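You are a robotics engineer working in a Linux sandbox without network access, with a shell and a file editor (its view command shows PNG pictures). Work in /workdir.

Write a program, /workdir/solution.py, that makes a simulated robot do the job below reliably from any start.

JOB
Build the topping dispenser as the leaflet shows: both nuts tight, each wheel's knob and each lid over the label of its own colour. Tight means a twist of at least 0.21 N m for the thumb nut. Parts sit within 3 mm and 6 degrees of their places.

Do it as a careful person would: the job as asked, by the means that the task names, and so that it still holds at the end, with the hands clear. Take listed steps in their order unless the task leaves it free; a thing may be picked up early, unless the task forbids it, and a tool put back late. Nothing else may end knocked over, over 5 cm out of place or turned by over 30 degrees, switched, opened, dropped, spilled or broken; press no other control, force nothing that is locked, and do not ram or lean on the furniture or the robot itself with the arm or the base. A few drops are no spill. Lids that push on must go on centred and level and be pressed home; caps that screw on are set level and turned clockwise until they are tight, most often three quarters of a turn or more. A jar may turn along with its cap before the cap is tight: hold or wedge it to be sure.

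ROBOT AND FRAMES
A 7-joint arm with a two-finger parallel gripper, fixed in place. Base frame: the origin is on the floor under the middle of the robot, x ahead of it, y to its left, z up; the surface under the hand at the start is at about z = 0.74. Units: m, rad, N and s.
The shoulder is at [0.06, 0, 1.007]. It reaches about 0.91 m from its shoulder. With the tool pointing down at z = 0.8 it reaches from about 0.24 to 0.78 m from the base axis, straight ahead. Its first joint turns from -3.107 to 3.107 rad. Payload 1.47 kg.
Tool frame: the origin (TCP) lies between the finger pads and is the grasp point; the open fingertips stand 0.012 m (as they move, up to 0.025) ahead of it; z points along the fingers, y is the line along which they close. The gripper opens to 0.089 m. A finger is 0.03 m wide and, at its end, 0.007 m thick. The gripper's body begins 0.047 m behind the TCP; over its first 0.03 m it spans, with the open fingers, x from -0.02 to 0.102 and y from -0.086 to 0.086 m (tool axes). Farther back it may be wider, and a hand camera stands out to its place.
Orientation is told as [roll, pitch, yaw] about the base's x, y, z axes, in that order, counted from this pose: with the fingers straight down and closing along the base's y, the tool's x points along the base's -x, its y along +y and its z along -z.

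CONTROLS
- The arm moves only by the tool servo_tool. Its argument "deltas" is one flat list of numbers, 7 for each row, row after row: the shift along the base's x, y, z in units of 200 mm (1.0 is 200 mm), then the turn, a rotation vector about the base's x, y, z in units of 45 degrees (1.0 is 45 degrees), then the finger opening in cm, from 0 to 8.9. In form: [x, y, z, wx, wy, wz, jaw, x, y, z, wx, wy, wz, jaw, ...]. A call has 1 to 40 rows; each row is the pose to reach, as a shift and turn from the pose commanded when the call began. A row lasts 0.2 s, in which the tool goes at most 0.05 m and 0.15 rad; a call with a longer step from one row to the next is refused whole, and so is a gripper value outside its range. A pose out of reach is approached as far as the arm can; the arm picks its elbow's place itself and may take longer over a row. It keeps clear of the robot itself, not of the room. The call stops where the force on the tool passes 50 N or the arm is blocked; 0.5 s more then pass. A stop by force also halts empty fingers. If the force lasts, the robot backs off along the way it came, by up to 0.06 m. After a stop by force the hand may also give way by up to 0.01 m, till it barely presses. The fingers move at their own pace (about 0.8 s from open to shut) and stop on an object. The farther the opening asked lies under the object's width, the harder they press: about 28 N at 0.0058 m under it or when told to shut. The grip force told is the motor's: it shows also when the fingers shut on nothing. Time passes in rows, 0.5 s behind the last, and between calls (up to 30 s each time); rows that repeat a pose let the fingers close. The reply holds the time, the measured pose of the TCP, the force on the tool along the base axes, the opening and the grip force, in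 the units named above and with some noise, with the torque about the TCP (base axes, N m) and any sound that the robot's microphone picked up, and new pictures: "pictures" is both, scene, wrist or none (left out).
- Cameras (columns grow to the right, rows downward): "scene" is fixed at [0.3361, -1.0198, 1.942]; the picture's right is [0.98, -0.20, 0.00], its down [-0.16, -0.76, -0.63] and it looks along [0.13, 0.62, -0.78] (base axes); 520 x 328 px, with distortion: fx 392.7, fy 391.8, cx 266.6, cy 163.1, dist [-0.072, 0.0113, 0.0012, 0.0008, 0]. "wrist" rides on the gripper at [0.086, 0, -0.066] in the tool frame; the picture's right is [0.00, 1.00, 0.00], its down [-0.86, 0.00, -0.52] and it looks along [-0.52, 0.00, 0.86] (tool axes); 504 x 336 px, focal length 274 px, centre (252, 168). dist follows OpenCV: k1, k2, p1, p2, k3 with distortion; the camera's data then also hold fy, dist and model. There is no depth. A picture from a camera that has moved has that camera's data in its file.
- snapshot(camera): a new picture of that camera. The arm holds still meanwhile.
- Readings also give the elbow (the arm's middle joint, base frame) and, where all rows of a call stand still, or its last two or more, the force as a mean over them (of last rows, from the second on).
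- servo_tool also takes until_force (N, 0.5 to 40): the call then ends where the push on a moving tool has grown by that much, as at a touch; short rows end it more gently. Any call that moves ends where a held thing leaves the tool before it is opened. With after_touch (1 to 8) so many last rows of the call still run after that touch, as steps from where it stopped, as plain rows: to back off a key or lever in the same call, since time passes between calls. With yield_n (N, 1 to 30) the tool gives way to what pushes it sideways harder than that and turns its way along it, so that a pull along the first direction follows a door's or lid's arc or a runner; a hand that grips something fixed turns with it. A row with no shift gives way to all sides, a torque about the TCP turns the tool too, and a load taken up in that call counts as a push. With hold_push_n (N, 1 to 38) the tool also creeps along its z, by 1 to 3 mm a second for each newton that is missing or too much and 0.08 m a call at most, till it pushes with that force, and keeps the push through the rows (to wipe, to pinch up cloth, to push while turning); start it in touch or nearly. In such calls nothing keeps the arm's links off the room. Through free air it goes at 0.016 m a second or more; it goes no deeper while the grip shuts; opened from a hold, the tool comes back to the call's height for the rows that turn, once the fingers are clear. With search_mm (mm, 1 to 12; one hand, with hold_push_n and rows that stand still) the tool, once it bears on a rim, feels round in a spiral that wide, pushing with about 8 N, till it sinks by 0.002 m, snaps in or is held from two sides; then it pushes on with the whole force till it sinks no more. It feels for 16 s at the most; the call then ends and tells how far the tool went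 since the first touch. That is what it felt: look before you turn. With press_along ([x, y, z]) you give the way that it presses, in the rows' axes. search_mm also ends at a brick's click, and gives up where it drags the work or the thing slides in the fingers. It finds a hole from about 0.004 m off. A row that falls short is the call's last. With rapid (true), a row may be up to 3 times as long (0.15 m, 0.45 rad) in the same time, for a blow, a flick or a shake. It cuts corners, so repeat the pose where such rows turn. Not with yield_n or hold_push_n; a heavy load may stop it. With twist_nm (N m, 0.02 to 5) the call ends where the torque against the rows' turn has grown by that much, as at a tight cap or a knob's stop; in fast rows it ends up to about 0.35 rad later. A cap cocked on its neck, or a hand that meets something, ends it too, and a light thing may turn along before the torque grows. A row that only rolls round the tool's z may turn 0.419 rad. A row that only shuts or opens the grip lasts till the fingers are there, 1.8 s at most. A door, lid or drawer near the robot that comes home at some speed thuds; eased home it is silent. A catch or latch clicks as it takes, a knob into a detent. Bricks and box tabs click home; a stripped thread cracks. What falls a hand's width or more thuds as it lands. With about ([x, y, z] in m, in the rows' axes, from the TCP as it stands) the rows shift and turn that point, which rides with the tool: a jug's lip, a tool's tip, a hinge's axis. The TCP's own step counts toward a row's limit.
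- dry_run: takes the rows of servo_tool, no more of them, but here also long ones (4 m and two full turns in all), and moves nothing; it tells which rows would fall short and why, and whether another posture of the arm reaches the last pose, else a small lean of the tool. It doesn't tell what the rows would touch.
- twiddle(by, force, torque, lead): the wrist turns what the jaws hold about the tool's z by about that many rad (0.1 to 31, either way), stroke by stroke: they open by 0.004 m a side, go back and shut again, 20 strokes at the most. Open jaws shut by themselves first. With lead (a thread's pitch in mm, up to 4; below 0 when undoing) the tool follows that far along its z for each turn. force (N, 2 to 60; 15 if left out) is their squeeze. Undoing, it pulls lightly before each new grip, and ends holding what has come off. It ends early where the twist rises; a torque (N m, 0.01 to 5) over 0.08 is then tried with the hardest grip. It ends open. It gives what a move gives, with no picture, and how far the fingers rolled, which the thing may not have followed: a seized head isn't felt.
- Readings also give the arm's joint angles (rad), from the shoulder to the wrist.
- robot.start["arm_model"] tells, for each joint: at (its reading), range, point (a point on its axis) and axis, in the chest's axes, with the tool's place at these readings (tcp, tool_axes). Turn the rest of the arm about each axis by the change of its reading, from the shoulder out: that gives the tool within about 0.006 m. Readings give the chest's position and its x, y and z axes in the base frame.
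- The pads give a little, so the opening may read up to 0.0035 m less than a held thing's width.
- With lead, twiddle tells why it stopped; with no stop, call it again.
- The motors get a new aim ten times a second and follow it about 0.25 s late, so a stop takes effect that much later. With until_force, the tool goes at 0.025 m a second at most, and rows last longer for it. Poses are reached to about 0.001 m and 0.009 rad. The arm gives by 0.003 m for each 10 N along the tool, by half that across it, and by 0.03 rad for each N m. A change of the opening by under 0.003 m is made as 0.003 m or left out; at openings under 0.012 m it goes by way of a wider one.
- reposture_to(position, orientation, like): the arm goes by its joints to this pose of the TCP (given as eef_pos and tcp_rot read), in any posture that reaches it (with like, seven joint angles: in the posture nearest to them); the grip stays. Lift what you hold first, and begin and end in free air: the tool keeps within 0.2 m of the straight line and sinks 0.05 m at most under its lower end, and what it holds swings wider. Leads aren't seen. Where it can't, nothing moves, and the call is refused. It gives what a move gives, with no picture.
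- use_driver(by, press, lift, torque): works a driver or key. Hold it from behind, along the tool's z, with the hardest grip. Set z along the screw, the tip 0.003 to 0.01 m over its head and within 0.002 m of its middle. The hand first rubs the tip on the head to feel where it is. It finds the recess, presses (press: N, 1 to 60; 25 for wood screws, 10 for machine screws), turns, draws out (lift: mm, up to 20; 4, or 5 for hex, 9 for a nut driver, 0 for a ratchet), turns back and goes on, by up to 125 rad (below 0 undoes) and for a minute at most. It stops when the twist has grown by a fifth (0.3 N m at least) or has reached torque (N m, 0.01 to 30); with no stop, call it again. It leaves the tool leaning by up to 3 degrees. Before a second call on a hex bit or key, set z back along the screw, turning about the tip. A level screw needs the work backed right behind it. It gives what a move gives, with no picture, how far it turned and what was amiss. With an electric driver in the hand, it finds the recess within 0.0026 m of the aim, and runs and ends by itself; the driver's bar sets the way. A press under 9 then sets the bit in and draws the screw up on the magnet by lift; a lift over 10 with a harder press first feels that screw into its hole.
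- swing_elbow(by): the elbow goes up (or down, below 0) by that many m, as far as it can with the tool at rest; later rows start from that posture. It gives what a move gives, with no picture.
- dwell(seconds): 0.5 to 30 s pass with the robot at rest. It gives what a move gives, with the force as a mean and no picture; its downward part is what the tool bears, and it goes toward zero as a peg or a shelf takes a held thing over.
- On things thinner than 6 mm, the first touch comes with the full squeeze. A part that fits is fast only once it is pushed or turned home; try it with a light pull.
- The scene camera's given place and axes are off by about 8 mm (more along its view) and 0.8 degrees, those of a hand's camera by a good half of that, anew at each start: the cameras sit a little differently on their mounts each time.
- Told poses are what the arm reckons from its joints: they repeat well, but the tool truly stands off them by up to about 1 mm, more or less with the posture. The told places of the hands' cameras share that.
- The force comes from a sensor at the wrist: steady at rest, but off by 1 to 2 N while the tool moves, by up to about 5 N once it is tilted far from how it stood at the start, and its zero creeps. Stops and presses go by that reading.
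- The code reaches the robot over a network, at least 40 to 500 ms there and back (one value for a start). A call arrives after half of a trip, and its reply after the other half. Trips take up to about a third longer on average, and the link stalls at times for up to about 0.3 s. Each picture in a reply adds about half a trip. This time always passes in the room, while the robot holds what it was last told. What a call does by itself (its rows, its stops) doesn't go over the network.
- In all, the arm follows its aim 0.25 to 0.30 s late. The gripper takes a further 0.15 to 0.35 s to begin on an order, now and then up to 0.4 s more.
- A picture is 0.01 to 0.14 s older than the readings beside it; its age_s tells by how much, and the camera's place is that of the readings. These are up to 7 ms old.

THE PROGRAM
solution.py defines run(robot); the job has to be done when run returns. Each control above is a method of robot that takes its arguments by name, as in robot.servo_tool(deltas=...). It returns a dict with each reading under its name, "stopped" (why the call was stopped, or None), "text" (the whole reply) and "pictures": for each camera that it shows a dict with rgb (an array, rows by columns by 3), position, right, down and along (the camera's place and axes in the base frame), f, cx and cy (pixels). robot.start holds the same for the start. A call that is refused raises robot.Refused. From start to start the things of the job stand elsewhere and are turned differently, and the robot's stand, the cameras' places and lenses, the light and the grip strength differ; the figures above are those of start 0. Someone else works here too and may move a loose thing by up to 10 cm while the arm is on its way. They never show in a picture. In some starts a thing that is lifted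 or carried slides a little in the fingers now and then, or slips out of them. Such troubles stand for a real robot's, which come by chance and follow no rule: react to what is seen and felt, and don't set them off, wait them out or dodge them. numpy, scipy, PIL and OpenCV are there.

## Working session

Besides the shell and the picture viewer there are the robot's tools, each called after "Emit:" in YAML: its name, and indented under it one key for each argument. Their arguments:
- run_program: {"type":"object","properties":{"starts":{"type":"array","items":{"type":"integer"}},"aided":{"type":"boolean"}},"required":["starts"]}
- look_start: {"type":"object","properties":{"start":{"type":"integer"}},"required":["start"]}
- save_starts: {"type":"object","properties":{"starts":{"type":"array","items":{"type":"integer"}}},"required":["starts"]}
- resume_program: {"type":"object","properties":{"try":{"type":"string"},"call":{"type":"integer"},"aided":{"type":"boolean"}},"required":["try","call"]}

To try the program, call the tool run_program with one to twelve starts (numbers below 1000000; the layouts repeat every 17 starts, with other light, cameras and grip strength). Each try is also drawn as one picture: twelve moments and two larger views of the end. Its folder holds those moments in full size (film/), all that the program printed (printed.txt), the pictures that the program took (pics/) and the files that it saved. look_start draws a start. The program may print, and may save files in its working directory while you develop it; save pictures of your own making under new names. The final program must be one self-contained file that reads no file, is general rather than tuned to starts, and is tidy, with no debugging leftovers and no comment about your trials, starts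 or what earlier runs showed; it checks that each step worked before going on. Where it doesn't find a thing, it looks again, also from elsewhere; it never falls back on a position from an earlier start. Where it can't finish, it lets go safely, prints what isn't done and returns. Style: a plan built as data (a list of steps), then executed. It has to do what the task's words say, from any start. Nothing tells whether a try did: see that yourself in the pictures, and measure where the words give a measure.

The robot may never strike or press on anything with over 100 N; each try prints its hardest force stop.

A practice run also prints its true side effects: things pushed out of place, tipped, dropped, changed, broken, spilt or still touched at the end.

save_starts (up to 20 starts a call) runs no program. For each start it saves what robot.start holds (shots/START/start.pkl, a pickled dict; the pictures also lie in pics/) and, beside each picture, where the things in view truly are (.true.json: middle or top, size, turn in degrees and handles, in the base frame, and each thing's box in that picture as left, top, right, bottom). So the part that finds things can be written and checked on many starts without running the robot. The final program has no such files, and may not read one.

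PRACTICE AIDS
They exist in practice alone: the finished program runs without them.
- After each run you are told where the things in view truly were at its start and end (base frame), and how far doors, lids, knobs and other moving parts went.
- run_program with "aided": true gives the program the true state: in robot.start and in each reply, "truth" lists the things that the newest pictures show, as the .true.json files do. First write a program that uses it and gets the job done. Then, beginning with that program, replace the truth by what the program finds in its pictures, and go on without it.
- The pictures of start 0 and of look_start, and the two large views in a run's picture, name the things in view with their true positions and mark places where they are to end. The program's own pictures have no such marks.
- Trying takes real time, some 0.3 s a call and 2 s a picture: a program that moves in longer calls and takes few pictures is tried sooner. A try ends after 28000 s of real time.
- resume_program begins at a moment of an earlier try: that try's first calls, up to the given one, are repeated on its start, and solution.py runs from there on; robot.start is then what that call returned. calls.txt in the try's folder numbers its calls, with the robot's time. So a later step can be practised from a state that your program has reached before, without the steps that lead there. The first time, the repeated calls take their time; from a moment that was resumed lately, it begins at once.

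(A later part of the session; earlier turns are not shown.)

Emit:
run_program:
  starts: [105,107,113,120,121,123,127,129,133,134,136,139]

```text
start 105: the program ran to its end; ended at 166 s after 60 calls; force stops 1, the hardest at 50 N; side effects: topper tray is still touched; picture: runs/015_start105/film.png
truly, at the start (base frame, m): dispenser stand middle [0.571, 0.013, 0.801], turned -93.0 degrees; crumb tray middle [0.512, -0.297, 0.748], turned -91.0 degrees; tray grate middle [0.608, -0.338, 0.749], turned -92.0 degrees; bridge plate middle [0.425, 0.089, 0.756], turned -96.0 degrees; chute middle [0.427, 0.413, 0.77], turned -119.0 degrees; purple paddle wheel middle [0.411, -0.251, 0.757], turned 49.0 degrees; hopper middle [0.725, 0.191, 0.789], turned -166.0 degrees; purple hopper lid middle [0.536, 0.253, 0.752], turned 178.0 degrees; chute middle [0.554, 0.341, 0.77], turned -102.0 degrees; orange paddle wheel middle [0.404, -0.493, 0.757], turned 111.0 degrees; hopper middle [0.703, 0.34, 0.789], turned 135.0 degrees; orange hopper lid middle [0.561, 0.429, 0.752], turned 69.0 degrees; chute middle [0.437, 0.311, 0.77], turned 152.0 degrees; green paddle wheel middle [0.725, -0.344, 0.757], turned 82.0 degrees; hopper middle [0.72, -0.081, 0.789], turned -54.0 degrees; green hopper lid middle [0.836, 0.319, 0.752], turned -147.0 degrees
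truly, at the end (base frame, m): dispenser stand middle [0.571, 0.013, 0.801], turned -93.0 degrees; crumb tray middle [0.579, 0.012, 0.792], turned -93.0 degrees; tray grate middle [0.608, -0.338, 0.749], turned -92.0 degrees; bridge plate middle [0.425, 0.089, 0.756], turned -96.0 degrees; chute middle [0.427, 0.413, 0.77], turned -119.0 degrees; purple paddle wheel middle [0.411, -0.251, 0.757], turned 49.0 degrees; hopper middle [0.725, 0.191, 0.789], turned -166.0 degrees; purple hopper lid middle [0.536, 0.253, 0.752], turned 178.0 degrees; chute middle [0.554, 0.341, 0.77], turned -102.0 degrees; orange paddle wheel middle [0.404, -0.493, 0.757], turned 111.0 degrees; hopper middle [0.703, 0.34, 0.789], turned 135.0 degrees; orange hopper lid middle [0.561, 0.429, 0.752], turned 69.0 degrees; chute middle [0.437, 0.311, 0.77], turned 152.0 degrees; green paddle wheel middle [0.725, -0.344, 0.757], turned 82.0 degrees; hopper middle [0.72, -0.081, 0.789], turned -54.0 degrees; green hopper lid middle [0.836, 0.319, 0.752], turned -147.0 degrees
Traceback (most recent call last):
  File "solution.py", line 2033, in run
    try: _run(REC)
         ~~~~^^^^^
  File "solution.py", line 2003, in run
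    left = list(itertools.dropwhile(lambda step: carry_out(job, *step), PLAN))
  File "solution.py", line 2003, in <lambda>
    left = list(itertools.dropwhile(lambda step: carry_out(job, *step), PLAN))
                                                 ~~~~~~~~~^^^^^^^^^^^^
  File "solution.py", line 1994, in carry_out
    action(job, *arguments)
    ~~~~~~^^^^^^^^^^^^^^^^^
  File "solution.py", line 2053, in g
    r = f(self, *a, **k)
  File "solution.py", line 1886, in mount
    self.confirm(seat, self.set_in(seat))
                       ~~~~~~~~~~~^^^^^^
  File "solution.py", line 1868, in set_in
    if self.insert(seat) < 0.5 * seat.kind.entry * MM:
       ~~~~~~~~~~~^^^^^^
  File "solution.py", line 2053, in g
    r = f(self, *a, **k)
  File "solution.py", line 1846, in insert
    seen = self.check_grip(view)
  File "solution.py", line 2054, in g
    if after: after(self, r, st, *a, **k)
              ~~~~~^^^^^^^^^^^^^^^^^^^^^^
  File "solution.py", line 2076, in <lambda>
    hook(Job, 'check_grip', lambda s, r, st, v: (note('  grip', s.held.kind.name, delta(frame(), s.in_hand @ inverse(st)), round(r, 2)), rec_fit(v, [(s.held, s.held.pose)], 'grip')), lambda s, v: s.in_hand)
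                                                                                                                           ~~~~~^^^^^^
TypeError: type numpy.bool doesn't define __round__ method

start 107: the program ran to its end; ended at 29 s after 34 calls; force stops 0; side effects: none; picture: runs/015_start107/film.png
truly, at the start (base frame, m): dispenser stand middle [0.569, 0.089, 0.801], turned -89.0 degrees; crumb tray middle [0.589, -0.253, 0.748], turned -86.0 degrees; tray grate middle [0.772, -0.286, 0.749], turned 173.0 degrees; bridge plate middle [0.407, 0.061, 0.756], turned -82.0 degrees; chute middle [0.345, 0.475, 0.77], turned 47.0 degrees; purple paddle wheel middle [0.483, -0.267, 0.757], turned 111.0 degrees; hopper middle [0.644, 0.533, 0.789], turned -173.0 degrees; purple hopper lid middle [0.37, 0.29, 0.752], turned 142.0 degrees; chute middle [0.385, 0.388, 0.77], turned 11.0 degrees; orange paddle wheel middle [0.482, -0.419, 0.757], turned -167.0 degrees; hopper middle [0.754, 0.348, 0.789], turned 25.0 degrees; orange hopper lid middle [0.553, 0.486, 0.752], turned 34.0 degrees; chute middle [0.695, 0.169, 0.77], turned 163.0 degrees; green paddle wheel middle [0.462, -0.152, 0.757], turned -112.0 degrees; hopper middle [0.636, 0.366, 0.789], turned -112.0 degrees; green hopper lid middle [0.479, 0.326, 0.752], turned 57.0 degrees
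truly, at the end (base frame, m): dispenser stand middle [0.569, 0.089, 0.801], turned -89.0 degrees; crumb tray middle [0.589, -0.253, 0.748], turned -86.0 degrees; tray grate middle [0.772, -0.286, 0.749], turned 173.0 degrees; bridge plate middle [0.407, 0.061, 0.756], turned -82.0 degrees; chute middle [0.345, 0.475, 0.77], turned 47.0 degrees; purple paddle wheel middle [0.483, -0.267, 0.757], turned 111.0 degrees; hopper middle [0.644, 0.533, 0.789], turned -173.0 degrees; purple hopper lid middle [0.37, 0.29, 0.752], turned 142.0 degrees; chute middle [0.385, 0.388, 0.77], turned 11.0 degrees; orange paddle wheel middle [0.482, -0.419, 0.757], turned -167.0 degrees; hopper middle [0.754, 0.348, 0.789], turned 25.0 degrees; orange hopper lid middle [0.553, 0.486, 0.752], turned 34.0 degrees; chute middle [0.695, 0.169, 0.77], turned 163.0 degrees; green paddle wheel middle [0.462, -0.152, 0.757], turned -112.0 degrees; hopper middle [0.636, 0.366, 0.789], turned -112.0 degrees; green hopper lid middle [0.479, 0.326, 0.752], turned 57.0 degrees
find the stand and read its labels: reposture_to was refused: it found no way there; nothing moved
find the stand and read its labels: reposture_to was refused: it found no way there; nothing moved
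find the stand and read its labels: reposture_to was refused: it found no way there; nothing moved
find the stand and read its labels: reposture_to was refused: it found no way there; nothing moved
find the stand and read its labels: reposture_to was refused: it found no way there; nothing moved
find the stand and read its labels: reposture_to was refused: it found no way there; nothing moved
withdraw the hand: reposture_to was refused: it found no way there; nothing moved
withdraw the hand: reposture_to was refused: it found no way there; nothing moved
withdraw the hand: reposture_to was refused: it found no way there; nothing moved
withdraw the hand: reposture_to was refused: it found no way there; nothing moved
withdraw the hand: reposture_to was refused: it found no way there; nothing moved
withdraw the hand: reposture_to was refused: it found no way there; nothing moved
Not done: find the stand and read its labels; find the parts; mount the crumb tray at 0 mm along the stand; mount the grate at 0 mm along the stand; bring forward the parts behind the stand; mount the bridge plate at 0 mm along the stand; mount the thumb nut at -148 mm along the stand; mount the thumb nut at 148 mm along the stand; mount the chute at -80 mm along the stand; mount the chute at 0 mm along the stand; mount the chute at 80 mm along the stand; mount the paddle wheel at -80 mm along the stand; mount the paddle wheel at 0 mm along the stand; mount the paddle wheel at 80 mm along the stand; mount the hopper at -80 mm along the stand; mount the hopper at 0 mm along the stand; mount the hopper at 80 mm along the stand; mount the lid at -80 mm along the stand; mount the lid at 0 mm along the stand; mount the lid at 80 mm along the stand; inspect the dispenser.

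start 113: the program ran to its end; ended at 143 s after 57 calls; force stops 0; side effects: topper tray is still touched; picture: runs/015_start113/film.png
truly, at the start (base frame, m): dispenser stand middle [0.555, -0.061, 0.801], turned -100.0 degrees; crumb tray middle [0.438, -0.396, 0.748], turned -103.0 degrees; tray grate middle [0.525, -0.426, 0.749], turned -100.0 degrees; bridge plate middle [0.406, -0.081, 0.756], turned -98.0 degrees; chute middle [0.47, 0.283, 0.77], turned 63.0 degrees; purple paddle wheel middle [0.336, -0.342, 0.757], turned -155.0 degrees; hopper middle [0.835, 0.201, 0.789], turned -101.0 degrees; purple hopper lid middle [0.6, 0.24, 0.752], turned 139.0 degrees; chute middle [0.682, 0.319, 0.77], turned 52.0 degrees; orange paddle wheel middle [0.635, -0.336, 0.757], turned -27.0 degrees; hopper middle [0.773, 0.105, 0.789], turned 144.0 degrees; orange hopper lid middle [0.864, 0.291, 0.752], turned 98.0 degrees; chute middle [0.421, 0.139, 0.77], turned 65.0 degrees; green paddle wheel middle [0.306, -0.538, 0.757], turned 138.0 degrees; hopper middle [0.67, -0.213, 0.789], turned -48.0 degrees; green hopper lid middle [0.511, 0.365, 0.752], turned 161.0 degrees
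truly, at the end (base frame, m): dispenser stand middle [0.555, -0.061, 0.801], turned -100.0 degrees; crumb tray middle [0.563, -0.062, 0.793], turned -100.0 degrees; tray grate middle [0.525, -0.426, 0.749], turned -100.0 degrees; bridge plate middle [0.406, -0.081, 0.756], turned -98.0 degrees; chute middle [0.47, 0.283, 0.77], turned 63.0 degrees; hopper middle [0.835, 0.201, 0.789], turned -101.0 degrees; purple hopper lid middle [0.6, 0.24, 0.752], turned 139.0 degrees; chute middle [0.682, 0.319, 0.77], turned 52.0 degrees; orange paddle wheel middle [0.635, -0.336, 0.757], turned -27.0 degrees; hopper middle [0.773, 0.105, 0.789], turned 144.0 degrees; orange hopper lid middle [0.864, 0.291, 0.752], turned 98.0 degrees; chute middle [0.421, 0.139, 0.77], turned 65.0 degrees; green paddle wheel middle [0.306, -0.538, 0.757], turned 138.0 degrees; hopper middle [0.67, -0.213, 0.789], turned -48.0 degrees; green hopper lid middle [0.511, 0.365, 0.752], turned 161.0 degrees; thumb nut middle [0.696, -0.393, 0.748], turned 39.0 degrees
Traceback (most recent call last):
  File "solution.py", line 2033, in run
    try: _run(REC)
         ~~~~^^^^^
  File "solution.py", line 2003, in run
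    left = list(itertools.dropwhile(lambda step: carry_out(job, *step), PLAN))
  File "solution.py", line 2003, in <lambda>
    left = list(itertools.dropwhile(lambda step: carry_out(job, *step), PLAN))
                                                 ~~~~~~~~~^^^^^^^^^^^^
  File "solution.py", line 1994, in carry_out
    action(job, *arguments)
    ~~~~~~^^^^^^^^^^^^^^^^^
  File "solution.py", line 2053, in g
    r = f(self, *a, **k)
  File "solution.py", line 1886, in mount
    self.confirm(seat, self.set_in(seat))
                       ~~~~~~~~~~~^^^^^^
  File "solution.py", line 1868, in set_in
    if self.insert(seat) < 0.5 * seat.kind.entry * MM:
       ~~~~~~~~~~~^^^^^^
  File "solution.py", line 2053, in g
    r = f(self, *a, **k)
  File "solution.py", line 1846, in insert
    seen = self.check_grip(view)
  File "solution.py", line 2054, in g
    if after: after(self, r, st, *a, **k)
              ~~~~~^^^^^^^^^^^^^^^^^^^^^^
  File "solution.py", line 2076, in <lambda>
    hook(Job, 'check_grip', lambda s, r, st, v: (note('  grip', s.held.kind.name, delta(frame(), s.in_hand @ inverse(st)), round(r, 2)), rec_fit(v, [(s.held, s.held.pose)], 'grip')), lambda s, v: s.in_hand)
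                                                                                                                           ~~~~~^^^^^^
TypeError: type numpy.bool doesn't define __round__ method

start 120: the program ran to its end; ended at 135 s after 55 calls; force stops 1, the hardest at 50 N; side effects: topper tray is still touched; picture: runs/015_start120/film.png
truly, at the start (base frame, m): dispenser stand middle [0.502, -0.023, 0.801], turned -86.0 degrees; crumb tray middle [0.488, -0.381, 0.748], turned -83.0 degrees; tray grate middle [0.751, -0.398, 0.749], turned 76.0 degrees; bridge plate middle [0.384, -0.046, 0.756], turned -85.0 degrees; chute middle [0.737, 0.346, 0.77], turned -58.0 degrees; purple paddle wheel middle [0.383, -0.387, 0.757], turned -92.0 degrees; hopper middle [0.645, 0.211, 0.789], turned 138.0 degrees; purple hopper lid middle [0.65, 0.046, 0.752], turned -121.0 degrees; chute middle [0.485, 0.396, 0.77], turned -169.0 degrees; orange paddle wheel middle [0.391, -0.496, 0.757], turned 45.0 degrees; hopper middle [0.558, 0.296, 0.789], turned -81.0 degrees; orange hopper lid middle [0.343, 0.386, 0.752], turned -146.0 degrees; chute middle [0.363, 0.18, 0.77], turned -107.0 degrees; green paddle wheel middle [0.367, -0.277, 0.757], turned 161.0 degrees; hopper middle [0.53, 0.208, 0.789], turned 162.0 degrees; green hopper lid middle [0.34, 0.298, 0.752], turned -85.0 degrees
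truly, at the end (base frame, m): dispenser stand middle [0.502, -0.023, 0.801], turned -86.0 degrees; crumb tray middle [0.51, -0.023, 0.793], turned -85.0 degrees; tray grate middle [0.751, -0.398, 0.749], turned 76.0 degrees; bridge plate middle [0.384, -0.046, 0.756], turned -85.0 degrees; chute middle [0.737, 0.346, 0.77], turned -58.0 degrees; purple paddle wheel middle [0.383, -0.387, 0.757], turned -92.0 degrees; hopper middle [0.645, 0.211, 0.789], turned 138.0 degrees; purple hopper lid middle [0.65, 0.046, 0.752], turned -121.0 degrees; chute middle [0.485, 0.396, 0.77], turned -169.0 degrees; orange paddle wheel middle [0.391, -0.496, 0.757], turned 45.0 degrees; hopper middle [0.558, 0.296, 0.789], turned -81.0 degrees; orange hopper lid middle [0.343, 0.386, 0.752], turned -146.0 degrees; chute middle [0.363, 0.18, 0.77], turned -107.0 degrees; green paddle wheel middle [0.367, -0.277, 0.757], turned 161.0 degrees; hopper middle [0.53, 0.208, 0.789], turned 162.0 degrees; green hopper lid middle [0.34, 0.298, 0.752], turned -85.0 degrees
Traceback (most recent call last):
  File "solution.py", line 2033, in run
    try: _run(REC)
         ~~~~^^^^^
  File "solution.py", line 2003, in run
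    left = list(itertools.dropwhile(lambda step: carry_out(job, *step), PLAN))
  File "solution.py", line 2003, in <lambda>
    left = list(itertools.dropwhile(lambda step: carry_out(job, *step), PLAN))
                                                 ~~~~~~~~~^^^^^^^^^^^^
  File "solution.py", line 1994, in carry_out
    action(job, *arguments)
    ~~~~~~^^^^^^^^^^^^^^^^^
  File "solution.py", line 2053, in g
    r = f(self, *a, **k)
  File "solution.py", line 1886, in mount
    self.confirm(seat, self.set_in(seat))
                       ~~~~~~~~~~~^^^^^^
  File "solution.py", line 1868, in set_in
    if self.insert(seat) < 0.5 * seat.kind.entry * MM:
       ~~~~~~~~~~~^^^^^^
  File "solution.py", line 2053, in g
    r = f(self, *a, **k)
  File "solution.py", line 1846, in insert
    seen = self.check_grip(view)
  File "solution.py", line 2054, in g
    if after: after(self, r, st, *a, **k)
              ~~~~~^^^^^^^^^^^^^^^^^^^^^^
  File "solution.py", line 2076, in <lambda>
    hook(Job, 'check_grip', lambda s, r, st, v: (note('  grip', s.held.kind.name, delta(frame(), s.in_hand @ inverse(st)), round(r, 2)), rec_fit(v, [(s.held, s.held.pose)], 'grip')), lambda s, v: s.in_hand)
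                                                                                                                           ~~~~~^^^^^^
TypeError: type numpy.bool doesn't define __round__ method

start 121: the program ran to its end; ended at 124 s after 58 calls; force stops 0; side effects: topper bridge is still touched; picture: runs/015_start121/film.png
truly, at the start (base frame, m): dispenser stand middle [0.592, -0.021, 0.801], turned -78.0 degrees; crumb tray middle [0.621, -0.402, 0.748], turned -78.0 degrees; tray grate middle [0.748, -0.346, 0.749], turned 110.0 degrees; bridge plate middle [0.442, -0.083, 0.756], turned -84.0 degrees; chute middle [0.501, 0.201, 0.77], turned -55.0 degrees; purple paddle wheel middle [0.514, -0.382, 0.757], turned -58.0 degrees; hopper middle [0.733, 0.317, 0.789], turned 175.0 degrees; purple hopper lid middle [0.421, 0.15, 0.752], turned 1.0 degrees; chute middle [0.621, 0.374, 0.77], turned -168.0 degrees; orange paddle wheel middle [0.491, -0.486, 0.757], turned 29.0 degrees; hopper middle [0.379, 0.291, 0.789], turned 5.0 degrees; orange hopper lid middle [0.706, 0.42, 0.752], turned -10.0 degrees; chute middle [0.702, 0.159, 0.77], turned -167.0 degrees; green paddle wheel middle [0.5, -0.298, 0.757], turned -92.0 degrees; hopper middle [0.605, 0.231, 0.789], turned -150.0 degrees; green hopper lid middle [0.464, 0.387, 0.752], turned -79.0 degrees
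truly, at the end (base frame, m): dispenser stand middle [0.592, -0.021, 0.801], turned -77.0 degrees; crumb tray middle [0.621, -0.402, 0.748], turned -78.0 degrees; tray grate middle [0.748, -0.346, 0.749], turned 110.0 degrees; bridge plate middle [0.57, -0.05, 0.83], turned -79.0 degrees; chute middle [0.501, 0.201, 0.77], turned -55.0 degrees; purple paddle wheel middle [0.514, -0.382, 0.757], turned -58.0 degrees; hopper middle [0.733, 0.317, 0.789], turned 175.0 degrees; purple hopper lid middle [0.421, 0.15, 0.752], turned 1.0 degrees; chute middle [0.621, 0.374, 0.77], turned -168.0 degrees; orange paddle wheel middle [0.491, -0.486, 0.757], turned 29.0 degrees; hopper middle [0.379, 0.291, 0.789], turned 5.0 degrees; orange hopper lid middle [0.706, 0.42, 0.752], turned -10.0 degrees; chute middle [0.702, 0.159, 0.77], turned -167.0 degrees; green paddle wheel middle [0.5, -0.298, 0.757], turned -92.0 degrees; hopper middle [0.605, 0.231, 0.789], turned -150.0 degrees; green hopper lid middle [0.464, 0.387, 0.752], turned -79.0 degrees
mount the crumb tray at 0 mm along the stand: a move ended early: stopped in row 5: the force on the tool changed by as much as was asked; the commanded pose now lies on the row's line, as far along as the tool got
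Traceback (most recent call last):
  File "solution.py", line 2033, in run
    try: _run(REC)
         ~~~~^^^^^
  File "solution.py", line 2003, in run
    left = list(itertools.dropwhile(lambda step: carry_out(job, *step), PLAN))
  File "solution.py", line 2003, in <lambda>
    left = list(itertools.dropwhile(lambda step: carry_out(job, *step), PLAN))
                                                 ~~~~~~~~~^^^^^^^^^^^^
  File "solution.py", line 1993, in carry_out
    job.recover()
    ~~~~~~~~~~~^^
  File "solution.py", line 2053, in g
    r = f(self, *a, **k)
  File "solution.py", line 1943, in recover
    self.empty_hand()
    ~~~~~~~~~~~~~~~^^
  File "solution.py", line 1930, in empty_hand
    self.check_grip(self.arm.look())
    ~~~~~~~~~~~~~~~^^^^^^^^^^^^^^^^^
  File "solution.py", line 2054, in g
    if after: after(self, r, st, *a, **k)
              ~~~~~^^^^^^^^^^^^^^^^^^^^^^
  File "solution.py", line 2076, in <lambda>
    hook(Job, 'check_grip', lambda s, r, st, v: (note('  grip', s.held.kind.name, delta(frame(), s.in_hand @ inverse(st)), round(r, 2)), rec_fit(v, [(s.held, s.held.pose)], 'grip')), lambda s, v: s.in_hand)
                                                                                                                           ~~~~~^^^^^^
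TypeError: type numpy.bool doesn't define __round__ method

start 123: the program ran to its end; ended at 130 s after 55 calls; force stops 0; side effects: topper tray is still touched; picture: runs/015_start123/film.png
truly, at the start (base frame, m): dispenser stand middle [0.448, -0.324, 0.801], turned -93.0 degrees; crumb tray middle [0.396, -0.636, 0.748], turned -95.0 degrees; tray grate middle [0.48, -0.637, 0.749], turned -94.0 degrees; bridge plate middle [0.32, -0.306, 0.756], turned 84.0 degrees; chute middle [0.444, 0.161, 0.77], turned -84.0 degrees; purple paddle wheel middle [0.555, -0.662, 0.757], turned -14.0 degrees; hopper middle [0.59, 0.018, 0.789], turned 157.0 degrees; purple hopper lid middle [0.306, -0.084, 0.752], turned 179.0 degrees; chute middle [0.676, 0.12, 0.77], turned -55.0 degrees; orange paddle wheel middle [0.266, -0.674, 0.757], turned 59.0 degrees; hopper middle [0.59, -0.185, 0.789], turned 7.0 degrees; orange hopper lid middle [0.477, -0.015, 0.752], turned -101.0 degrees; chute middle [0.57, -0.077, 0.77], turned -1.0 degrees; green paddle wheel middle [0.312, -0.55, 0.757], turned -48.0 degrees; hopper middle [0.584, -0.314, 0.789], turned -131.0 degrees; green hopper lid middle [0.347, 0.035, 0.752], turned -141.0 degrees
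truly, at the end (base frame, m): dispenser stand middle [0.448, -0.324, 0.801], turned -93.0 degrees; crumb tray middle [0.457, -0.325, 0.797], turned -93.0 degrees; tray grate middle [0.48, -0.637, 0.749], turned -94.0 degrees; bridge plate middle [0.32, -0.306, 0.756], turned 84.0 degrees; chute middle [0.444, 0.161, 0.77], turned -84.0 degrees; purple paddle wheel middle [0.555, -0.662, 0.757], turned -14.0 degrees; hopper middle [0.59, 0.018, 0.789], turned 157.0 degrees; purple hopper lid middle [0.306, -0.084, 0.752], turned 179.0 degrees; chute middle [0.676, 0.12, 0.77], turned -55.0 degrees; orange paddle wheel middle [0.266, -0.674, 0.757], turned 59.0 degrees; hopper middle [0.59, -0.185, 0.789], turned 7.0 degrees; orange hopper lid middle [0.477, -0.015, 0.752], turned -101.0 degrees; chute middle [0.57, -0.077, 0.77], turned -1.0 degrees; green paddle wheel middle [0.312, -0.55, 0.757], turned -48.0 degrees; hopper middle [0.584, -0.314, 0.789], turned -131.0 degrees; green hopper lid middle [0.347, 0.035, 0.752], turned -141.0 degrees
Traceback (most recent call last):
  File "solution.py", line 2033, in run
    try: _run(REC)
         ~~~~^^^^^
  File "solution.py", line 2003, in run
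    left = list(itertools.dropwhile(lambda step: carry_out(job, *step), PLAN))
  File "solution.py", line 2003, in <lambda>
    left = list(itertools.dropwhile(lambda step: carry_out(job, *step), PLAN))
                                                 ~~~~~~~~~^^^^^^^^^^^^
  File "solution.py", line 1994, in carry_out
    action(job, *arguments)
    ~~~~~~^^^^^^^^^^^^^^^^^
  File "solution.py", line 2053, in g
    r = f(self, *a, **k)
  File "solution.py", line 1886, in mount
    self.confirm(seat, self.set_in(seat))
                       ~~~~~~~~~~~^^^^^^
  File "solution.py", line 1868, in set_in
    if self.insert(seat) < 0.5 * seat.kind.entry * MM:
       ~~~~~~~~~~~^^^^^^
  File "solution.py", line 2053, in g
    r = f(self, *a, **k)
  File "solution.py", line 1846, in insert
    seen = self.check_grip(view)
  File "solution.py", line 2054, in g
    if after: after(self, r, st, *a, **k)
              ~~~~~^^^^^^^^^^^^^^^^^^^^^^
  File "solution.py", line 2076, in <lambda>
    hook(Job, 'check_grip', lambda s, r, st, v: (note('  grip', s.held.kind.name, delta(frame(), s.in_hand @ inverse(st)), round(r, 2)), rec_fit(v, [(s.held, s.held.pose)], 'grip')), lambda s, v: s.in_hand)
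                                                                                                                           ~~~~~^^^^^^
TypeError: type numpy.bool doesn't define __round__ method

start 127: the program ran to its end; ended at 158 s after 59 calls; force stops 0; side effects: topper tray is still touched; picture: runs/015_start127/film.png
truly, at the start (base frame, m): dispenser stand middle [0.484, 0.022, 0.801], turned -90.0 degrees; crumb tray middle [0.555, -0.42, 0.748], turned 90.0 degrees; tray grate middle [0.727, -0.332, 0.749], turned -35.0 degrees; bridge plate middle [0.352, 0.024, 0.756], turned -86.0 degrees; chute middle [0.66, 0.405, 0.77], turned -66.0 degrees; purple paddle wheel middle [0.401, -0.341, 0.757], turned -96.0 degrees; hopper middle [0.564, 0.496, 0.789], turned 105.0 degrees; purple hopper lid middle [0.521, 0.272, 0.752], turned -40.0 degrees; chute middle [0.423, 0.247, 0.77], turned 150.0 degrees; orange paddle wheel middle [0.394, -0.487, 0.757], turned 84.0 degrees; hopper middle [0.559, 0.401, 0.789], turned 75.0 degrees; orange hopper lid middle [0.434, 0.366, 0.752], turned 7.0 degrees; chute middle [0.334, 0.271, 0.77], turned 3.0 degrees; green paddle wheel middle [0.404, -0.233, 0.757], turned 82.0 degrees; hopper middle [0.648, 0.259, 0.789], turned -91.0 degrees; green hopper lid middle [0.363, 0.479, 0.752], turned 107.0 degrees
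truly, at the end (base frame, m): dispenser stand middle [0.484, 0.022, 0.801], turned -90.0 degrees; crumb tray middle [0.491, 0.022, 0.793], turned 90.0 degrees; tray grate middle [0.727, -0.332, 0.749], turned -35.0 degrees; bridge plate middle [0.352, 0.024, 0.756], turned -86.0 degrees; chute middle [0.66, 0.405, 0.77], turned -66.0 degrees; purple paddle wheel middle [0.401, -0.341, 0.757], turned -96.0 degrees; hopper middle [0.564, 0.496, 0.789], turned 105.0 degrees; purple hopper lid middle [0.521, 0.272, 0.752], turned -40.0 degrees; chute middle [0.423, 0.247, 0.77], turned 150.0 degrees; orange paddle wheel middle [0.394, -0.487, 0.757], turned 84.0 degrees; hopper middle [0.559, 0.401, 0.789], turned 75.0 degrees; orange hopper lid middle [0.434, 0.366, 0.752], turned 7.0 degrees; chute middle [0.334, 0.271, 0.77], turned 3.0 degrees; green paddle wheel middle [0.404, -0.233, 0.757], turned 82.0 degrees; hopper middle [0.648, 0.259, 0.789], turned -91.0 degrees; green hopper lid middle [0.363, 0.479, 0.752], turned 107.0 degrees
Traceback (most recent call last):
  File "solution.py", line 2033, in run
    try: _run(REC)
         ~~~~^^^^^
  File "solution.py", line 2003, in run
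    left = list(itertools.dropwhile(lambda step: carry_out(job, *step), PLAN))
  File "solution.py", line 2003, in <lambda>
    left = list(itertools.dropwhile(lambda step: carry_out(job, *step), PLAN))
                                                 ~~~~~~~~~^^^^^^^^^^^^
  File "solution.py", line 1994, in carry_out
    action(job, *arguments)
    ~~~~~~^^^^^^^^^^^^^^^^^
  File "solution.py", line 2053, in g
    r = f(self, *a, **k)
  File "solution.py", line 1886, in mount
    self.confirm(seat, self.set_in(seat))
                       ~~~~~~~~~~~^^^^^^
  File "solution.py", line 1868, in set_in
    if self.insert(seat) < 0.5 * seat.kind.entry * MM:
       ~~~~~~~~~~~^^^^^^
  File "solution.py", line 2053, in g
    r = f(self, *a, **k)
  File "solution.py", line 1846, in insert
    seen = self.check_grip(view)
  File "solution.py", line 2054, in g
    if after: after(self, r, st, *a, **k)
              ~~~~~^^^^^^^^^^^^^^^^^^^^^^
  File "solution.py", line 2076, in <lambda>
    hook(Job, 'check_grip', lambda s, r, st, v: (note('  grip', s.held.kind.name, delta(frame(), s.in_hand @ inverse(st)), round(r, 2)), rec_fit(v, [(s.held, s.held.pose)], 'grip')), lambda s, v: s.in_hand)
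                                                                                                                           ~~~~~^^^^^^
TypeError: type numpy.bool doesn't define __round__ method

start 129: the program ran to its end; ended at 147 s after 55 calls; force stops 0; side effects: topper tray is still touched; picture: runs/015_start129/film.png
truly, at the start (base frame, m): dispenser stand middle [0.501, -0.221, 0.801], turned -132.0 degrees; crumb tray middle [0.326, -0.501, 0.748], turned -126.0 degrees; tray grate middle [0.407, -0.558, 0.749], turned 53.0 degrees; bridge plate middle [0.358, -0.154, 0.755], turned -146.0 degrees; chute middle [0.881, -0.02, 0.77], turned 0.0 degrees; purple paddle wheel middle [0.252, -0.41, 0.757], turned -157.0 degrees; hopper middle [0.81, 0.067, 0.789], turned -88.0 degrees; purple hopper lid middle [0.661, -0.279, 0.752], turned 68.0 degrees; chute middle [0.508, 0.061, 0.77], turned -8.0 degrees; orange paddle wheel middle [0.174, -0.341, 0.757], turned 127.0 degrees; hopper middle [0.83, -0.167, 0.789], turned 14.0 degrees; orange hopper lid middle [0.699, 0.184, 0.752], turned 163.0 degrees; chute middle [0.584, 0.004, 0.77], turned -117.0 degrees; green paddle wheel middle [0.542, -0.421, 0.757], turned 45.0 degrees; hopper middle [0.753, -0.059, 0.789], turned 6.0 degrees; green hopper lid middle [0.628, 0.115, 0.752], turned -117.0 degrees
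truly, at the end (base frame, m): dispenser stand middle [0.501, -0.221, 0.801], turned -132.0 degrees; crumb tray middle [0.506, -0.227, 0.793], turned -132.0 degrees; tray grate middle [0.407, -0.558, 0.749], turned 53.0 degrees; bridge plate middle [0.358, -0.154, 0.755], turned -146.0 degrees; chute middle [0.881, -0.02, 0.77], turned 0.0 degrees; purple paddle wheel middle [0.252, -0.41, 0.757], turned -157.0 degrees; hopper middle [0.81, 0.067, 0.789], turned -88.0 degrees; purple hopper lid middle [0.661, -0.279, 0.752], turned 68.0 degrees; chute middle [0.508, 0.061, 0.77], turned -8.0 degrees; orange paddle wheel middle [0.174, -0.341, 0.757], turned 127.0 degrees; hopper middle [0.83, -0.167, 0.789], turned 14.0 degrees; orange hopper lid middle [0.699, 0.184, 0.752], turned 163.0 degrees; chute middle [0.584, 0.004, 0.77], turned -117.0 degrees; green paddle wheel middle [0.542, -0.421, 0.757], turned 45.0 degrees; hopper middle [0.753, -0.059, 0.789], turned 6.0 degrees; green hopper lid middle [0.628, 0.115, 0.752], turned -117.0 degrees
Traceback (most recent call last):
  File "solution.py", line 2033, in run
    try: _run(REC)
         ~~~~^^^^^
  File "solution.py", line 2003, in run
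    left = list(itertools.dropwhile(lambda step: carry_out(job, *step), PLAN))
  File "solution.py", line 2003, in <lambda>
    left = list(itertools.dropwhile(lambda step: carry_out(job, *step), PLAN))
                                                 ~~~~~~~~~^^^^^^^^^^^^
  File "solution.py", line 1994, in carry_out
    action(job, *arguments)
    ~~~~~~^^^^^^^^^^^^^^^^^
  File "solution.py", line 2053, in g
    r = f(self, *a, **k)
  File "solution.py", line 1886, in mount
    self.confirm(seat, self.set_in(seat))
                       ~~~~~~~~~~~^^^^^^
  File "solution.py", line 1868, in set_in
    if self.insert(seat) < 0.5 * seat.kind.entry * MM:
       ~~~~~~~~~~~^^^^^^
  File "solution.py", line 2053, in g
    r = f(self, *a, **k)
  File "solution.py", line 1846, in insert
    seen = self.check_grip(view)
  File "solution.py", line 2054, in g
    if after: after(self, r, st, *a, **k)
              ~~~~~^^^^^^^^^^^^^^^^^^^^^^
  File "solution.py", line 2076, in <lambda>
    hook(Job, 'check_grip', lambda s, r, st, v: (note('  grip', s.held.kind.name, delta(frame(), s.in_hand @ inverse(st)), round(r, 2)), rec_fit(v, [(s.held, s.held.pose)], 'grip')), lambda s, v: s.in_hand)
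                                                                                                                           ~~~~~^^^^^^
TypeError: type numpy.bool doesn't define __round__ method

start 133: the program ran to its end; ended at 145 s after 59 calls; force stops 0; side effects: topper tray is still touched; picture: runs/015_start133/film.png
truly, at the start (base frame, m): dispenser stand middle [0.579, -0.049, 0.801], turned -101.0 degrees; crumb tray middle [0.516, -0.386, 0.748], turned -106.0 degrees; tray grate middle [0.695, -0.426, 0.749], turned -11.0 degrees; bridge plate middle [0.456, -0.022, 0.756], turned -100.0 degrees; chute middle [0.524, 0.41, 0.77], turned 144.0 degrees; purple paddle wheel middle [0.415, -0.34, 0.757], turned 86.0 degrees; hopper middle [0.868, 0.314, 0.789], turned -82.0 degrees; purple hopper lid middle [0.732, -0.047, 0.752], turned 2.0 degrees; chute middle [0.659, 0.204, 0.77], turned -145.0 degrees; orange paddle wheel middle [0.373, -0.447, 0.757], turned -126.0 degrees; hopper middle [0.729, 0.293, 0.789], turned 132.0 degrees; orange hopper lid middle [0.63, 0.342, 0.752], turned -4.0 degrees; chute middle [0.558, 0.242, 0.77], turned -87.0 degrees; green paddle wheel middle [0.43, -0.27, 0.757], turned -97.0 degrees; hopper middle [0.748, 0.111, 0.789], turned 174.0 degrees; green hopper lid middle [0.834, 0.196, 0.752], turned 103.0 degrees
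truly, at the end (base frame, m): dispenser stand middle [0.579, -0.049, 0.801], turned -101.0 degrees; crumb tray middle [0.587, -0.051, 0.793], turned -101.0 degrees; tray grate middle [0.695, -0.426, 0.749], turned -11.0 degrees; bridge plate middle [0.456, -0.022, 0.756], turned -100.0 degrees; chute middle [0.524, 0.41, 0.77], turned 144.0 degrees; purple paddle wheel middle [0.415, -0.34, 0.757], turned 86.0 degrees; hopper middle [0.868, 0.314, 0.789], turned -82.0 degrees; purple hopper lid middle [0.732, -0.047, 0.752], turned 2.0 degrees; chute middle [0.659, 0.204, 0.77], turned -145.0 degrees; orange paddle wheel middle [0.373, -0.447, 0.757], turned -126.0 degrees; hopper middle [0.729, 0.293, 0.789], turned 132.0 degrees; orange hopper lid middle [0.63, 0.342, 0.752], turned -4.0 degrees; chute middle [0.558, 0.242, 0.77], turned -87.0 degrees; green paddle wheel middle [0.43, -0.27, 0.757], turned -97.0 degrees; hopper middle [0.748, 0.111, 0.789], turned 174.0 degrees; green hopper lid middle [0.834, 0.196, 0.752], turned 103.0 degrees
Traceback (most recent call last):
  File "solution.py", line 2033, in run
    try: _run(REC)
         ~~~~^^^^^
  File "solution.py", line 2003, in run
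    left = list(itertools.dropwhile(lambda step: carry_out(job, *step), PLAN))
  File "solution.py", line 2003, in <lambda>
    left = list(itertools.dropwhile(lambda step: carry_out(job, *step), PLAN))
                                                 ~~~~~~~~~^^^^^^^^^^^^
  File "solution.py", line 1994, in carry_out
    action(job, *arguments)
    ~~~~~~^^^^^^^^^^^^^^^^^
  File "solution.py", line 2053, in g
    r = f(self, *a, **k)
  File "solution.py", line 1886, in mount
    self.confirm(seat, self.set_in(seat))
                       ~~~~~~~~~~~^^^^^^
  File "solution.py", line 1868, in set_in
    if self.insert(seat) < 0.5 * seat.kind.entry * MM:
       ~~~~~~~~~~~^^^^^^
  File "solution.py", line 2053, in g
    r = f(self, *a, **k)
  File "solution.py", line 1846, in insert
    seen = self.check_grip(view)
  File "solution.py", line 2054, in g
    if after: after(self, r, st, *a, **k)
              ~~~~~^^^^^^^^^^^^^^^^^^^^^^
  File "solution.py", line 2076, in <lambda>
    hook(Job, 'check_grip', lambda s, r, st, v: (note('  grip', s.held.kind.name, delta(frame(), s.in_hand @ inverse(st)), round(r, 2)), rec_fit(v, [(s.held, s.held.pose)], 'grip')), lambda s, v: s.in_hand)
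                                                                                                                           ~~~~~^^^^^^
TypeError: type numpy.bool doesn't define __round__ method

start 134: the program ran to its end; ended at 155 s after 64 calls; force stops 0; side effects: topper tray is still touched; picture: runs/015_start134/film.png
truly, at the start (base frame, m): dispenser stand middle [0.476, 0.024, 0.801], turned -100.0 degrees; crumb tray middle [0.382, -0.278, 0.748], turned -103.0 degrees; tray grate middle [0.474, -0.321, 0.749], turned -92.0 degrees; bridge plate middle [0.348, 0.078, 0.756], turned -102.0 degrees; chute middle [0.439, 0.509, 0.77], turned 48.0 degrees; purple paddle wheel middle [0.303, -0.199, 0.757], turned -25.0 degrees; hopper middle [0.711, 0.413, 0.789], turned 14.0 degrees; purple hopper lid middle [0.625, 0.314, 0.752], turned -38.0 degrees; chute middle [0.582, 0.226, 0.77], turned 3.0 degrees; orange paddle wheel middle [0.311, -0.462, 0.757], turned -58.0 degrees; hopper middle [0.714, 0.208, 0.789], turned -159.0 degrees; orange hopper lid middle [0.601, 0.446, 0.752], turned 172.0 degrees; chute middle [0.36, 0.306, 0.77], turned 49.0 degrees; green paddle wheel middle [0.258, -0.324, 0.757], turned 84.0 degrees; hopper middle [0.66, 0.014, 0.789], turned -22.0 degrees; thumb nut middle [0.663, -0.264, 0.748], turned -76.0 degrees
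truly, at the end (base frame, m): dispenser stand middle [0.476, 0.024, 0.801], turned -100.0 degrees; crumb tray middle [0.484, 0.023, 0.793], turned -100.0 degrees; tray grate middle [0.474, -0.321, 0.749], turned -92.0 degrees; bridge plate middle [0.348, 0.078, 0.756], turned -102.0 degrees; chute middle [0.439, 0.509, 0.77], turned 48.0 degrees; purple paddle wheel middle [0.303, -0.199, 0.757], turned -25.0 degrees; hopper middle [0.711, 0.413, 0.789], turned 14.0 degrees; purple hopper lid middle [0.625, 0.314, 0.752], turned -38.0 degrees; chute middle [0.582, 0.226, 0.77], turned 3.0 degrees; orange paddle wheel middle [0.311, -0.462, 0.757], turned -58.0 degrees; hopper middle [0.714, 0.208, 0.789], turned -159.0 degrees; orange hopper lid middle [0.601, 0.446, 0.752], turned 172.0 degrees; chute middle [0.36, 0.306, 0.77], turned 49.0 degrees; green paddle wheel middle [0.258, -0.324, 0.757], turned 84.0 degrees; hopper middle [0.66, 0.014, 0.789], turned -22.0 degrees; green hopper lid middle [0.476, 0.336, 0.752], turned -163.0 degrees
Traceback (most recent call last):
  File "solution.py", line 2033, in run
    try: _run(REC)
         ~~~~^^^^^
  File "solution.py", line 2003, in run
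    left = list(itertools.dropwhile(lambda step: carry_out(job, *step), PLAN))
  File "solution.py", line 2003, in <lambda>
    left = list(itertools.dropwhile(lambda step: carry_out(job, *step), PLAN))
                                                 ~~~~~~~~~^^^^^^^^^^^^
  File "solution.py", line 1994, in carry_out
    action(job, *arguments)
    ~~~~~~^^^^^^^^^^^^^^^^^
  File "solution.py", line 2053, in g
    r = f(self, *a, **k)
  File "solution.py", line 1886, in mount
    self.confirm(seat, self.set_in(seat))
                       ~~~~~~~~~~~^^^^^^
  File "solution.py", line 1868, in set_in
    if self.insert(seat) < 0.5 * seat.kind.entry * MM:
       ~~~~~~~~~~~^^^^^^
  File "solution.py", line 2053, in g
    r = f(self, *a, **k)
  File "solution.py", line 1846, in insert
    seen = self.check_grip(view)
  File "solution.py", line 2054, in g
    if after: after(self, r, st, *a, **k)
              ~~~~~^^^^^^^^^^^^^^^^^^^^^^
  File "solution.py", line 2076, in <lambda>
    hook(Job, 'check_grip', lambda s, r, st, v: (note('  grip', s.held.kind.name, delta(frame(), s.in_hand @ inverse(st)), round(r, 2)), rec_fit(v, [(s.held, s.held.pose)], 'grip')), lambda s, v: s.in_hand)
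                                                                                                                           ~~~~~^^^^^^
TypeError: type numpy.bool doesn't define __round__ method

start 136: the program ran to its end; ended at 29 s after 34 calls; force stops 0; side effects: none; picture: runs/015_start136/film.png
truly, at the start (base frame, m): dispenser stand middle [0.502, -0.001, 0.801], turned -80.0 degrees; crumb tray middle [0.544, -0.352, 0.748], turned -80.0 degrees; tray grate middle [0.654, -0.372, 0.749], turned -63.0 degrees; bridge plate middle [0.387, -0.041, 0.756], turned -79.0 degrees; chute middle [0.308, 0.403, 0.77], turned -67.0 degrees; purple paddle wheel middle [0.553, -0.56, 0.757], turned 179.0 degrees; hopper middle [0.521, 0.353, 0.789], turned 9.0 degrees; purple hopper lid middle [0.639, 0.061, 0.752], turned -55.0 degrees; chute middle [0.616, 0.294, 0.77], turned 116.0 degrees; orange paddle wheel middle [0.44, -0.467, 0.757], turned -76.0 degrees; hopper middle [0.344, 0.203, 0.789], turned -2.0 degrees; orange hopper lid middle [0.718, 0.437, 0.752], turned -143.0 degrees; chute middle [0.326, 0.293, 0.77], turned 4.0 degrees; green paddle wheel middle [0.438, -0.32, 0.757], turned -27.0 degrees; hopper middle [0.489, 0.229, 0.789], turned -86.0 degrees; green hopper lid middle [0.415, 0.345, 0.752], turned -79.0 degrees
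truly, at the end (base frame, m): dispenser stand middle [0.502, -0.001, 0.801], turned -80.0 degrees; crumb tray middle [0.544, -0.352, 0.748], turned -80.0 degrees; tray grate middle [0.654, -0.372, 0.749], turned -63.0 degrees; bridge plate middle [0.387, -0.041, 0.756], turned -79.0 degrees; chute middle [0.308, 0.403, 0.77], turned -67.0 degrees; purple paddle wheel middle [0.553, -0.56, 0.757], turned 179.0 degrees; hopper middle [0.521, 0.353, 0.789], turned 9.0 degrees; purple hopper lid middle [0.639, 0.061, 0.752], turned -55.0 degrees; chute middle [0.616, 0.294, 0.77], turned 116.0 degrees; orange paddle wheel middle [0.44, -0.467, 0.757], turned -76.0 degrees; hopper middle [0.344, 0.203, 0.789], turned -2.0 degrees; orange hopper lid middle [0.718, 0.437, 0.752], turned -143.0 degrees; chute middle [0.326, 0.293, 0.77], turned 4.0 degrees; green paddle wheel middle [0.438, -0.32, 0.757], turned -27.0 degrees; hopper middle [0.489, 0.229, 0.789], turned -86.0 degrees; green hopper lid middle [0.415, 0.345, 0.752], turned -79.0 degrees
find the stand and read its labels: reposture_to was refused: it found no way there; nothing moved
find the stand and read its labels: reposture_to was refused: it found no way there; nothing moved
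find the stand and read its labels: reposture_to was refused: it found no way there; nothing moved
find the stand and read its labels: reposture_to was refused: it found no way there; nothing moved
find the stand and read its labels: reposture_to was refused: it found no way there; nothing moved
find the stand and read its labels: reposture_to was refused: it found no way there; nothing moved
withdraw the hand: reposture_to was refused: it found no way there; nothing moved
withdraw the hand: reposture_to was refused: it found no way there; nothing moved
withdraw the hand: reposture_to was refused: it found no way there; nothing moved
withdraw the hand: reposture_to was refused: it found no way there; nothing moved
withdraw the hand: reposture_to was refused: it found no way there; nothing moved
withdraw the hand: reposture_to was refused: it found no way there; nothing moved
Not done: find the stand and read its labels; find the parts; mount the crumb tray at 0 mm along the stand; mount the grate at 0 mm along the stand; bring forward the parts behind the stand; mount the bridge plate at 0 mm along the stand; mount the thumb nut at -148 mm along the stand; mount the thumb nut at 148 mm along the stand; mount the chute at -80 mm along the stand; mount the chute at 0 mm along the stand; mount the chute at 80 mm along the stand; mount the paddle wheel at -80 mm along the stand; mount the paddle wheel at 0 mm along the stand; mount the paddle wheel at 80 mm along the stand; mount the hopper at -80 mm along the stand; mount the hopper at 0 mm along the stand; mount the hopper at 80 mm along the stand; mount the lid at -80 mm along the stand; mount the lid at 0 mm along the stand; mount the lid at 80 mm along the stand; inspect the dispenser.

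start 139: the program ran to its end; ended at 151 s after 60 calls; force stops 0; side effects: topper tray is still touched; picture: runs/015_start139/film.png
truly, at the start (base frame, m): dispenser stand middle [0.571, 0.013, 0.801], turned -93.0 degrees; crumb tray middle [0.512, -0.297, 0.748], turned -91.0 degrees; tray grate middle [0.608, -0.338, 0.749], turned -92.0 degrees; bridge plate middle [0.425, 0.089, 0.756], turned -96.0 degrees; chute middle [0.427, 0.413, 0.77], turned -119.0 degrees; purple paddle wheel middle [0.411, -0.251, 0.757], turned 49.0 degrees; hopper middle [0.725, 0.191, 0.789], turned -166.0 degrees; purple hopper lid middle [0.536, 0.253, 0.752], turned 178.0 degrees; chute middle [0.554, 0.341, 0.77], turned -102.0 degrees; orange paddle wheel middle [0.404, -0.493, 0.757], turned 111.0 degrees; hopper middle [0.703, 0.34, 0.789], turned 135.0 degrees; orange hopper lid middle [0.561, 0.429, 0.752], turned 69.0 degrees; chute middle [0.437, 0.311, 0.77], turned 152.0 degrees; green paddle wheel middle [0.725, -0.344, 0.757], turned 82.0 degrees; hopper middle [0.72, -0.081, 0.789], turned -54.0 degrees; green hopper lid middle [0.836, 0.319, 0.752], turned -147.0 degrees
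truly, at the end (base frame, m): dispenser stand middle [0.571, 0.013, 0.801], turned -93.0 degrees; crumb tray middle [0.578, 0.011, 0.793], turned -94.0 degrees; tray grate middle [0.608, -0.338, 0.749], turned -92.0 degrees; bridge plate middle [0.425, 0.089, 0.756], turned -96.0 degrees; chute middle [0.427, 0.413, 0.77], turned -119.0 degrees; hopper middle [0.725, 0.191, 0.789], turned -166.0 degrees; purple hopper lid middle [0.536, 0.253, 0.752], turned 178.0 degrees; chute middle [0.554, 0.341, 0.77], turned -102.0 degrees; orange paddle wheel middle [0.404, -0.493, 0.757], turned 111.0 degrees; hopper middle [0.703, 0.34, 0.789], turned 135.0 degrees; orange hopper lid middle [0.561, 0.429, 0.752], turned 69.0 degrees; chute middle [0.437, 0.311, 0.77], turned 152.0 degrees; green paddle wheel middle [0.725, -0.344, 0.757], turned 82.0 degrees; hopper middle [0.72, -0.081, 0.789], turned -54.0 degrees; green hopper lid middle [0.836, 0.319, 0.752], turned -147.0 degrees; thumb nut middle [0.687, -0.271, 0.748], turned 19.0 degrees
Traceback (most recent call last):
  File "solution.py", line 2033, in run
    try: _run(REC)
         ~~~~^^^^^
  File "solution.py", line 2003, in run
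    left = list(itertools.dropwhile(lambda step: carry_out(job, *step), PLAN))
  File "solution.py", line 2003, in <lambda>
    left = list(itertools.dropwhile(lambda step: carry_out(job, *step), PLAN))
                                                 ~~~~~~~~~^^^^^^^^^^^^
  File "solution.py", line 1994, in carry_out
    action(job, *arguments)
    ~~~~~~^^^^^^^^^^^^^^^^^
  File "solution.py", line 2053, in g
    r = f(self, *a, **k)
  File "solution.py", line 1886, in mount
    self.confirm(seat, self.set_in(seat))
                       ~~~~~~~~~~~^^^^^^
  File "solution.py", line 1868, in set_in
    if self.insert(seat) < 0.5 * seat.kind.entry * MM:
       ~~~~~~~~~~~^^^^^^
  File "solution.py", line 2053, in g
    r = f(self, *a, **k)
  File "solution.py", line 1846, in insert
    seen = self.check_grip(view)
  File "solution.py", line 2054, in g
    if after: after(self, r, st, *a, **k)
              ~~~~~^^^^^^^^^^^^^^^^^^^^^^
  File "solution.py", line 2076, in <lambda>
    hook(Job, 'check_grip', lambda s, r, st, v: (note('  grip', s.held.kind.name, delta(frame(), s.in_hand @ inverse(st)), round(r, 2)), rec_fit(v, [(s.held, s.held.pose)], 'grip')), lambda s, v: s.in_hand)
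                                                                                                                           ~~~~~^^^^^^
TypeError: type numpy.bool doesn't define __round__ method
```

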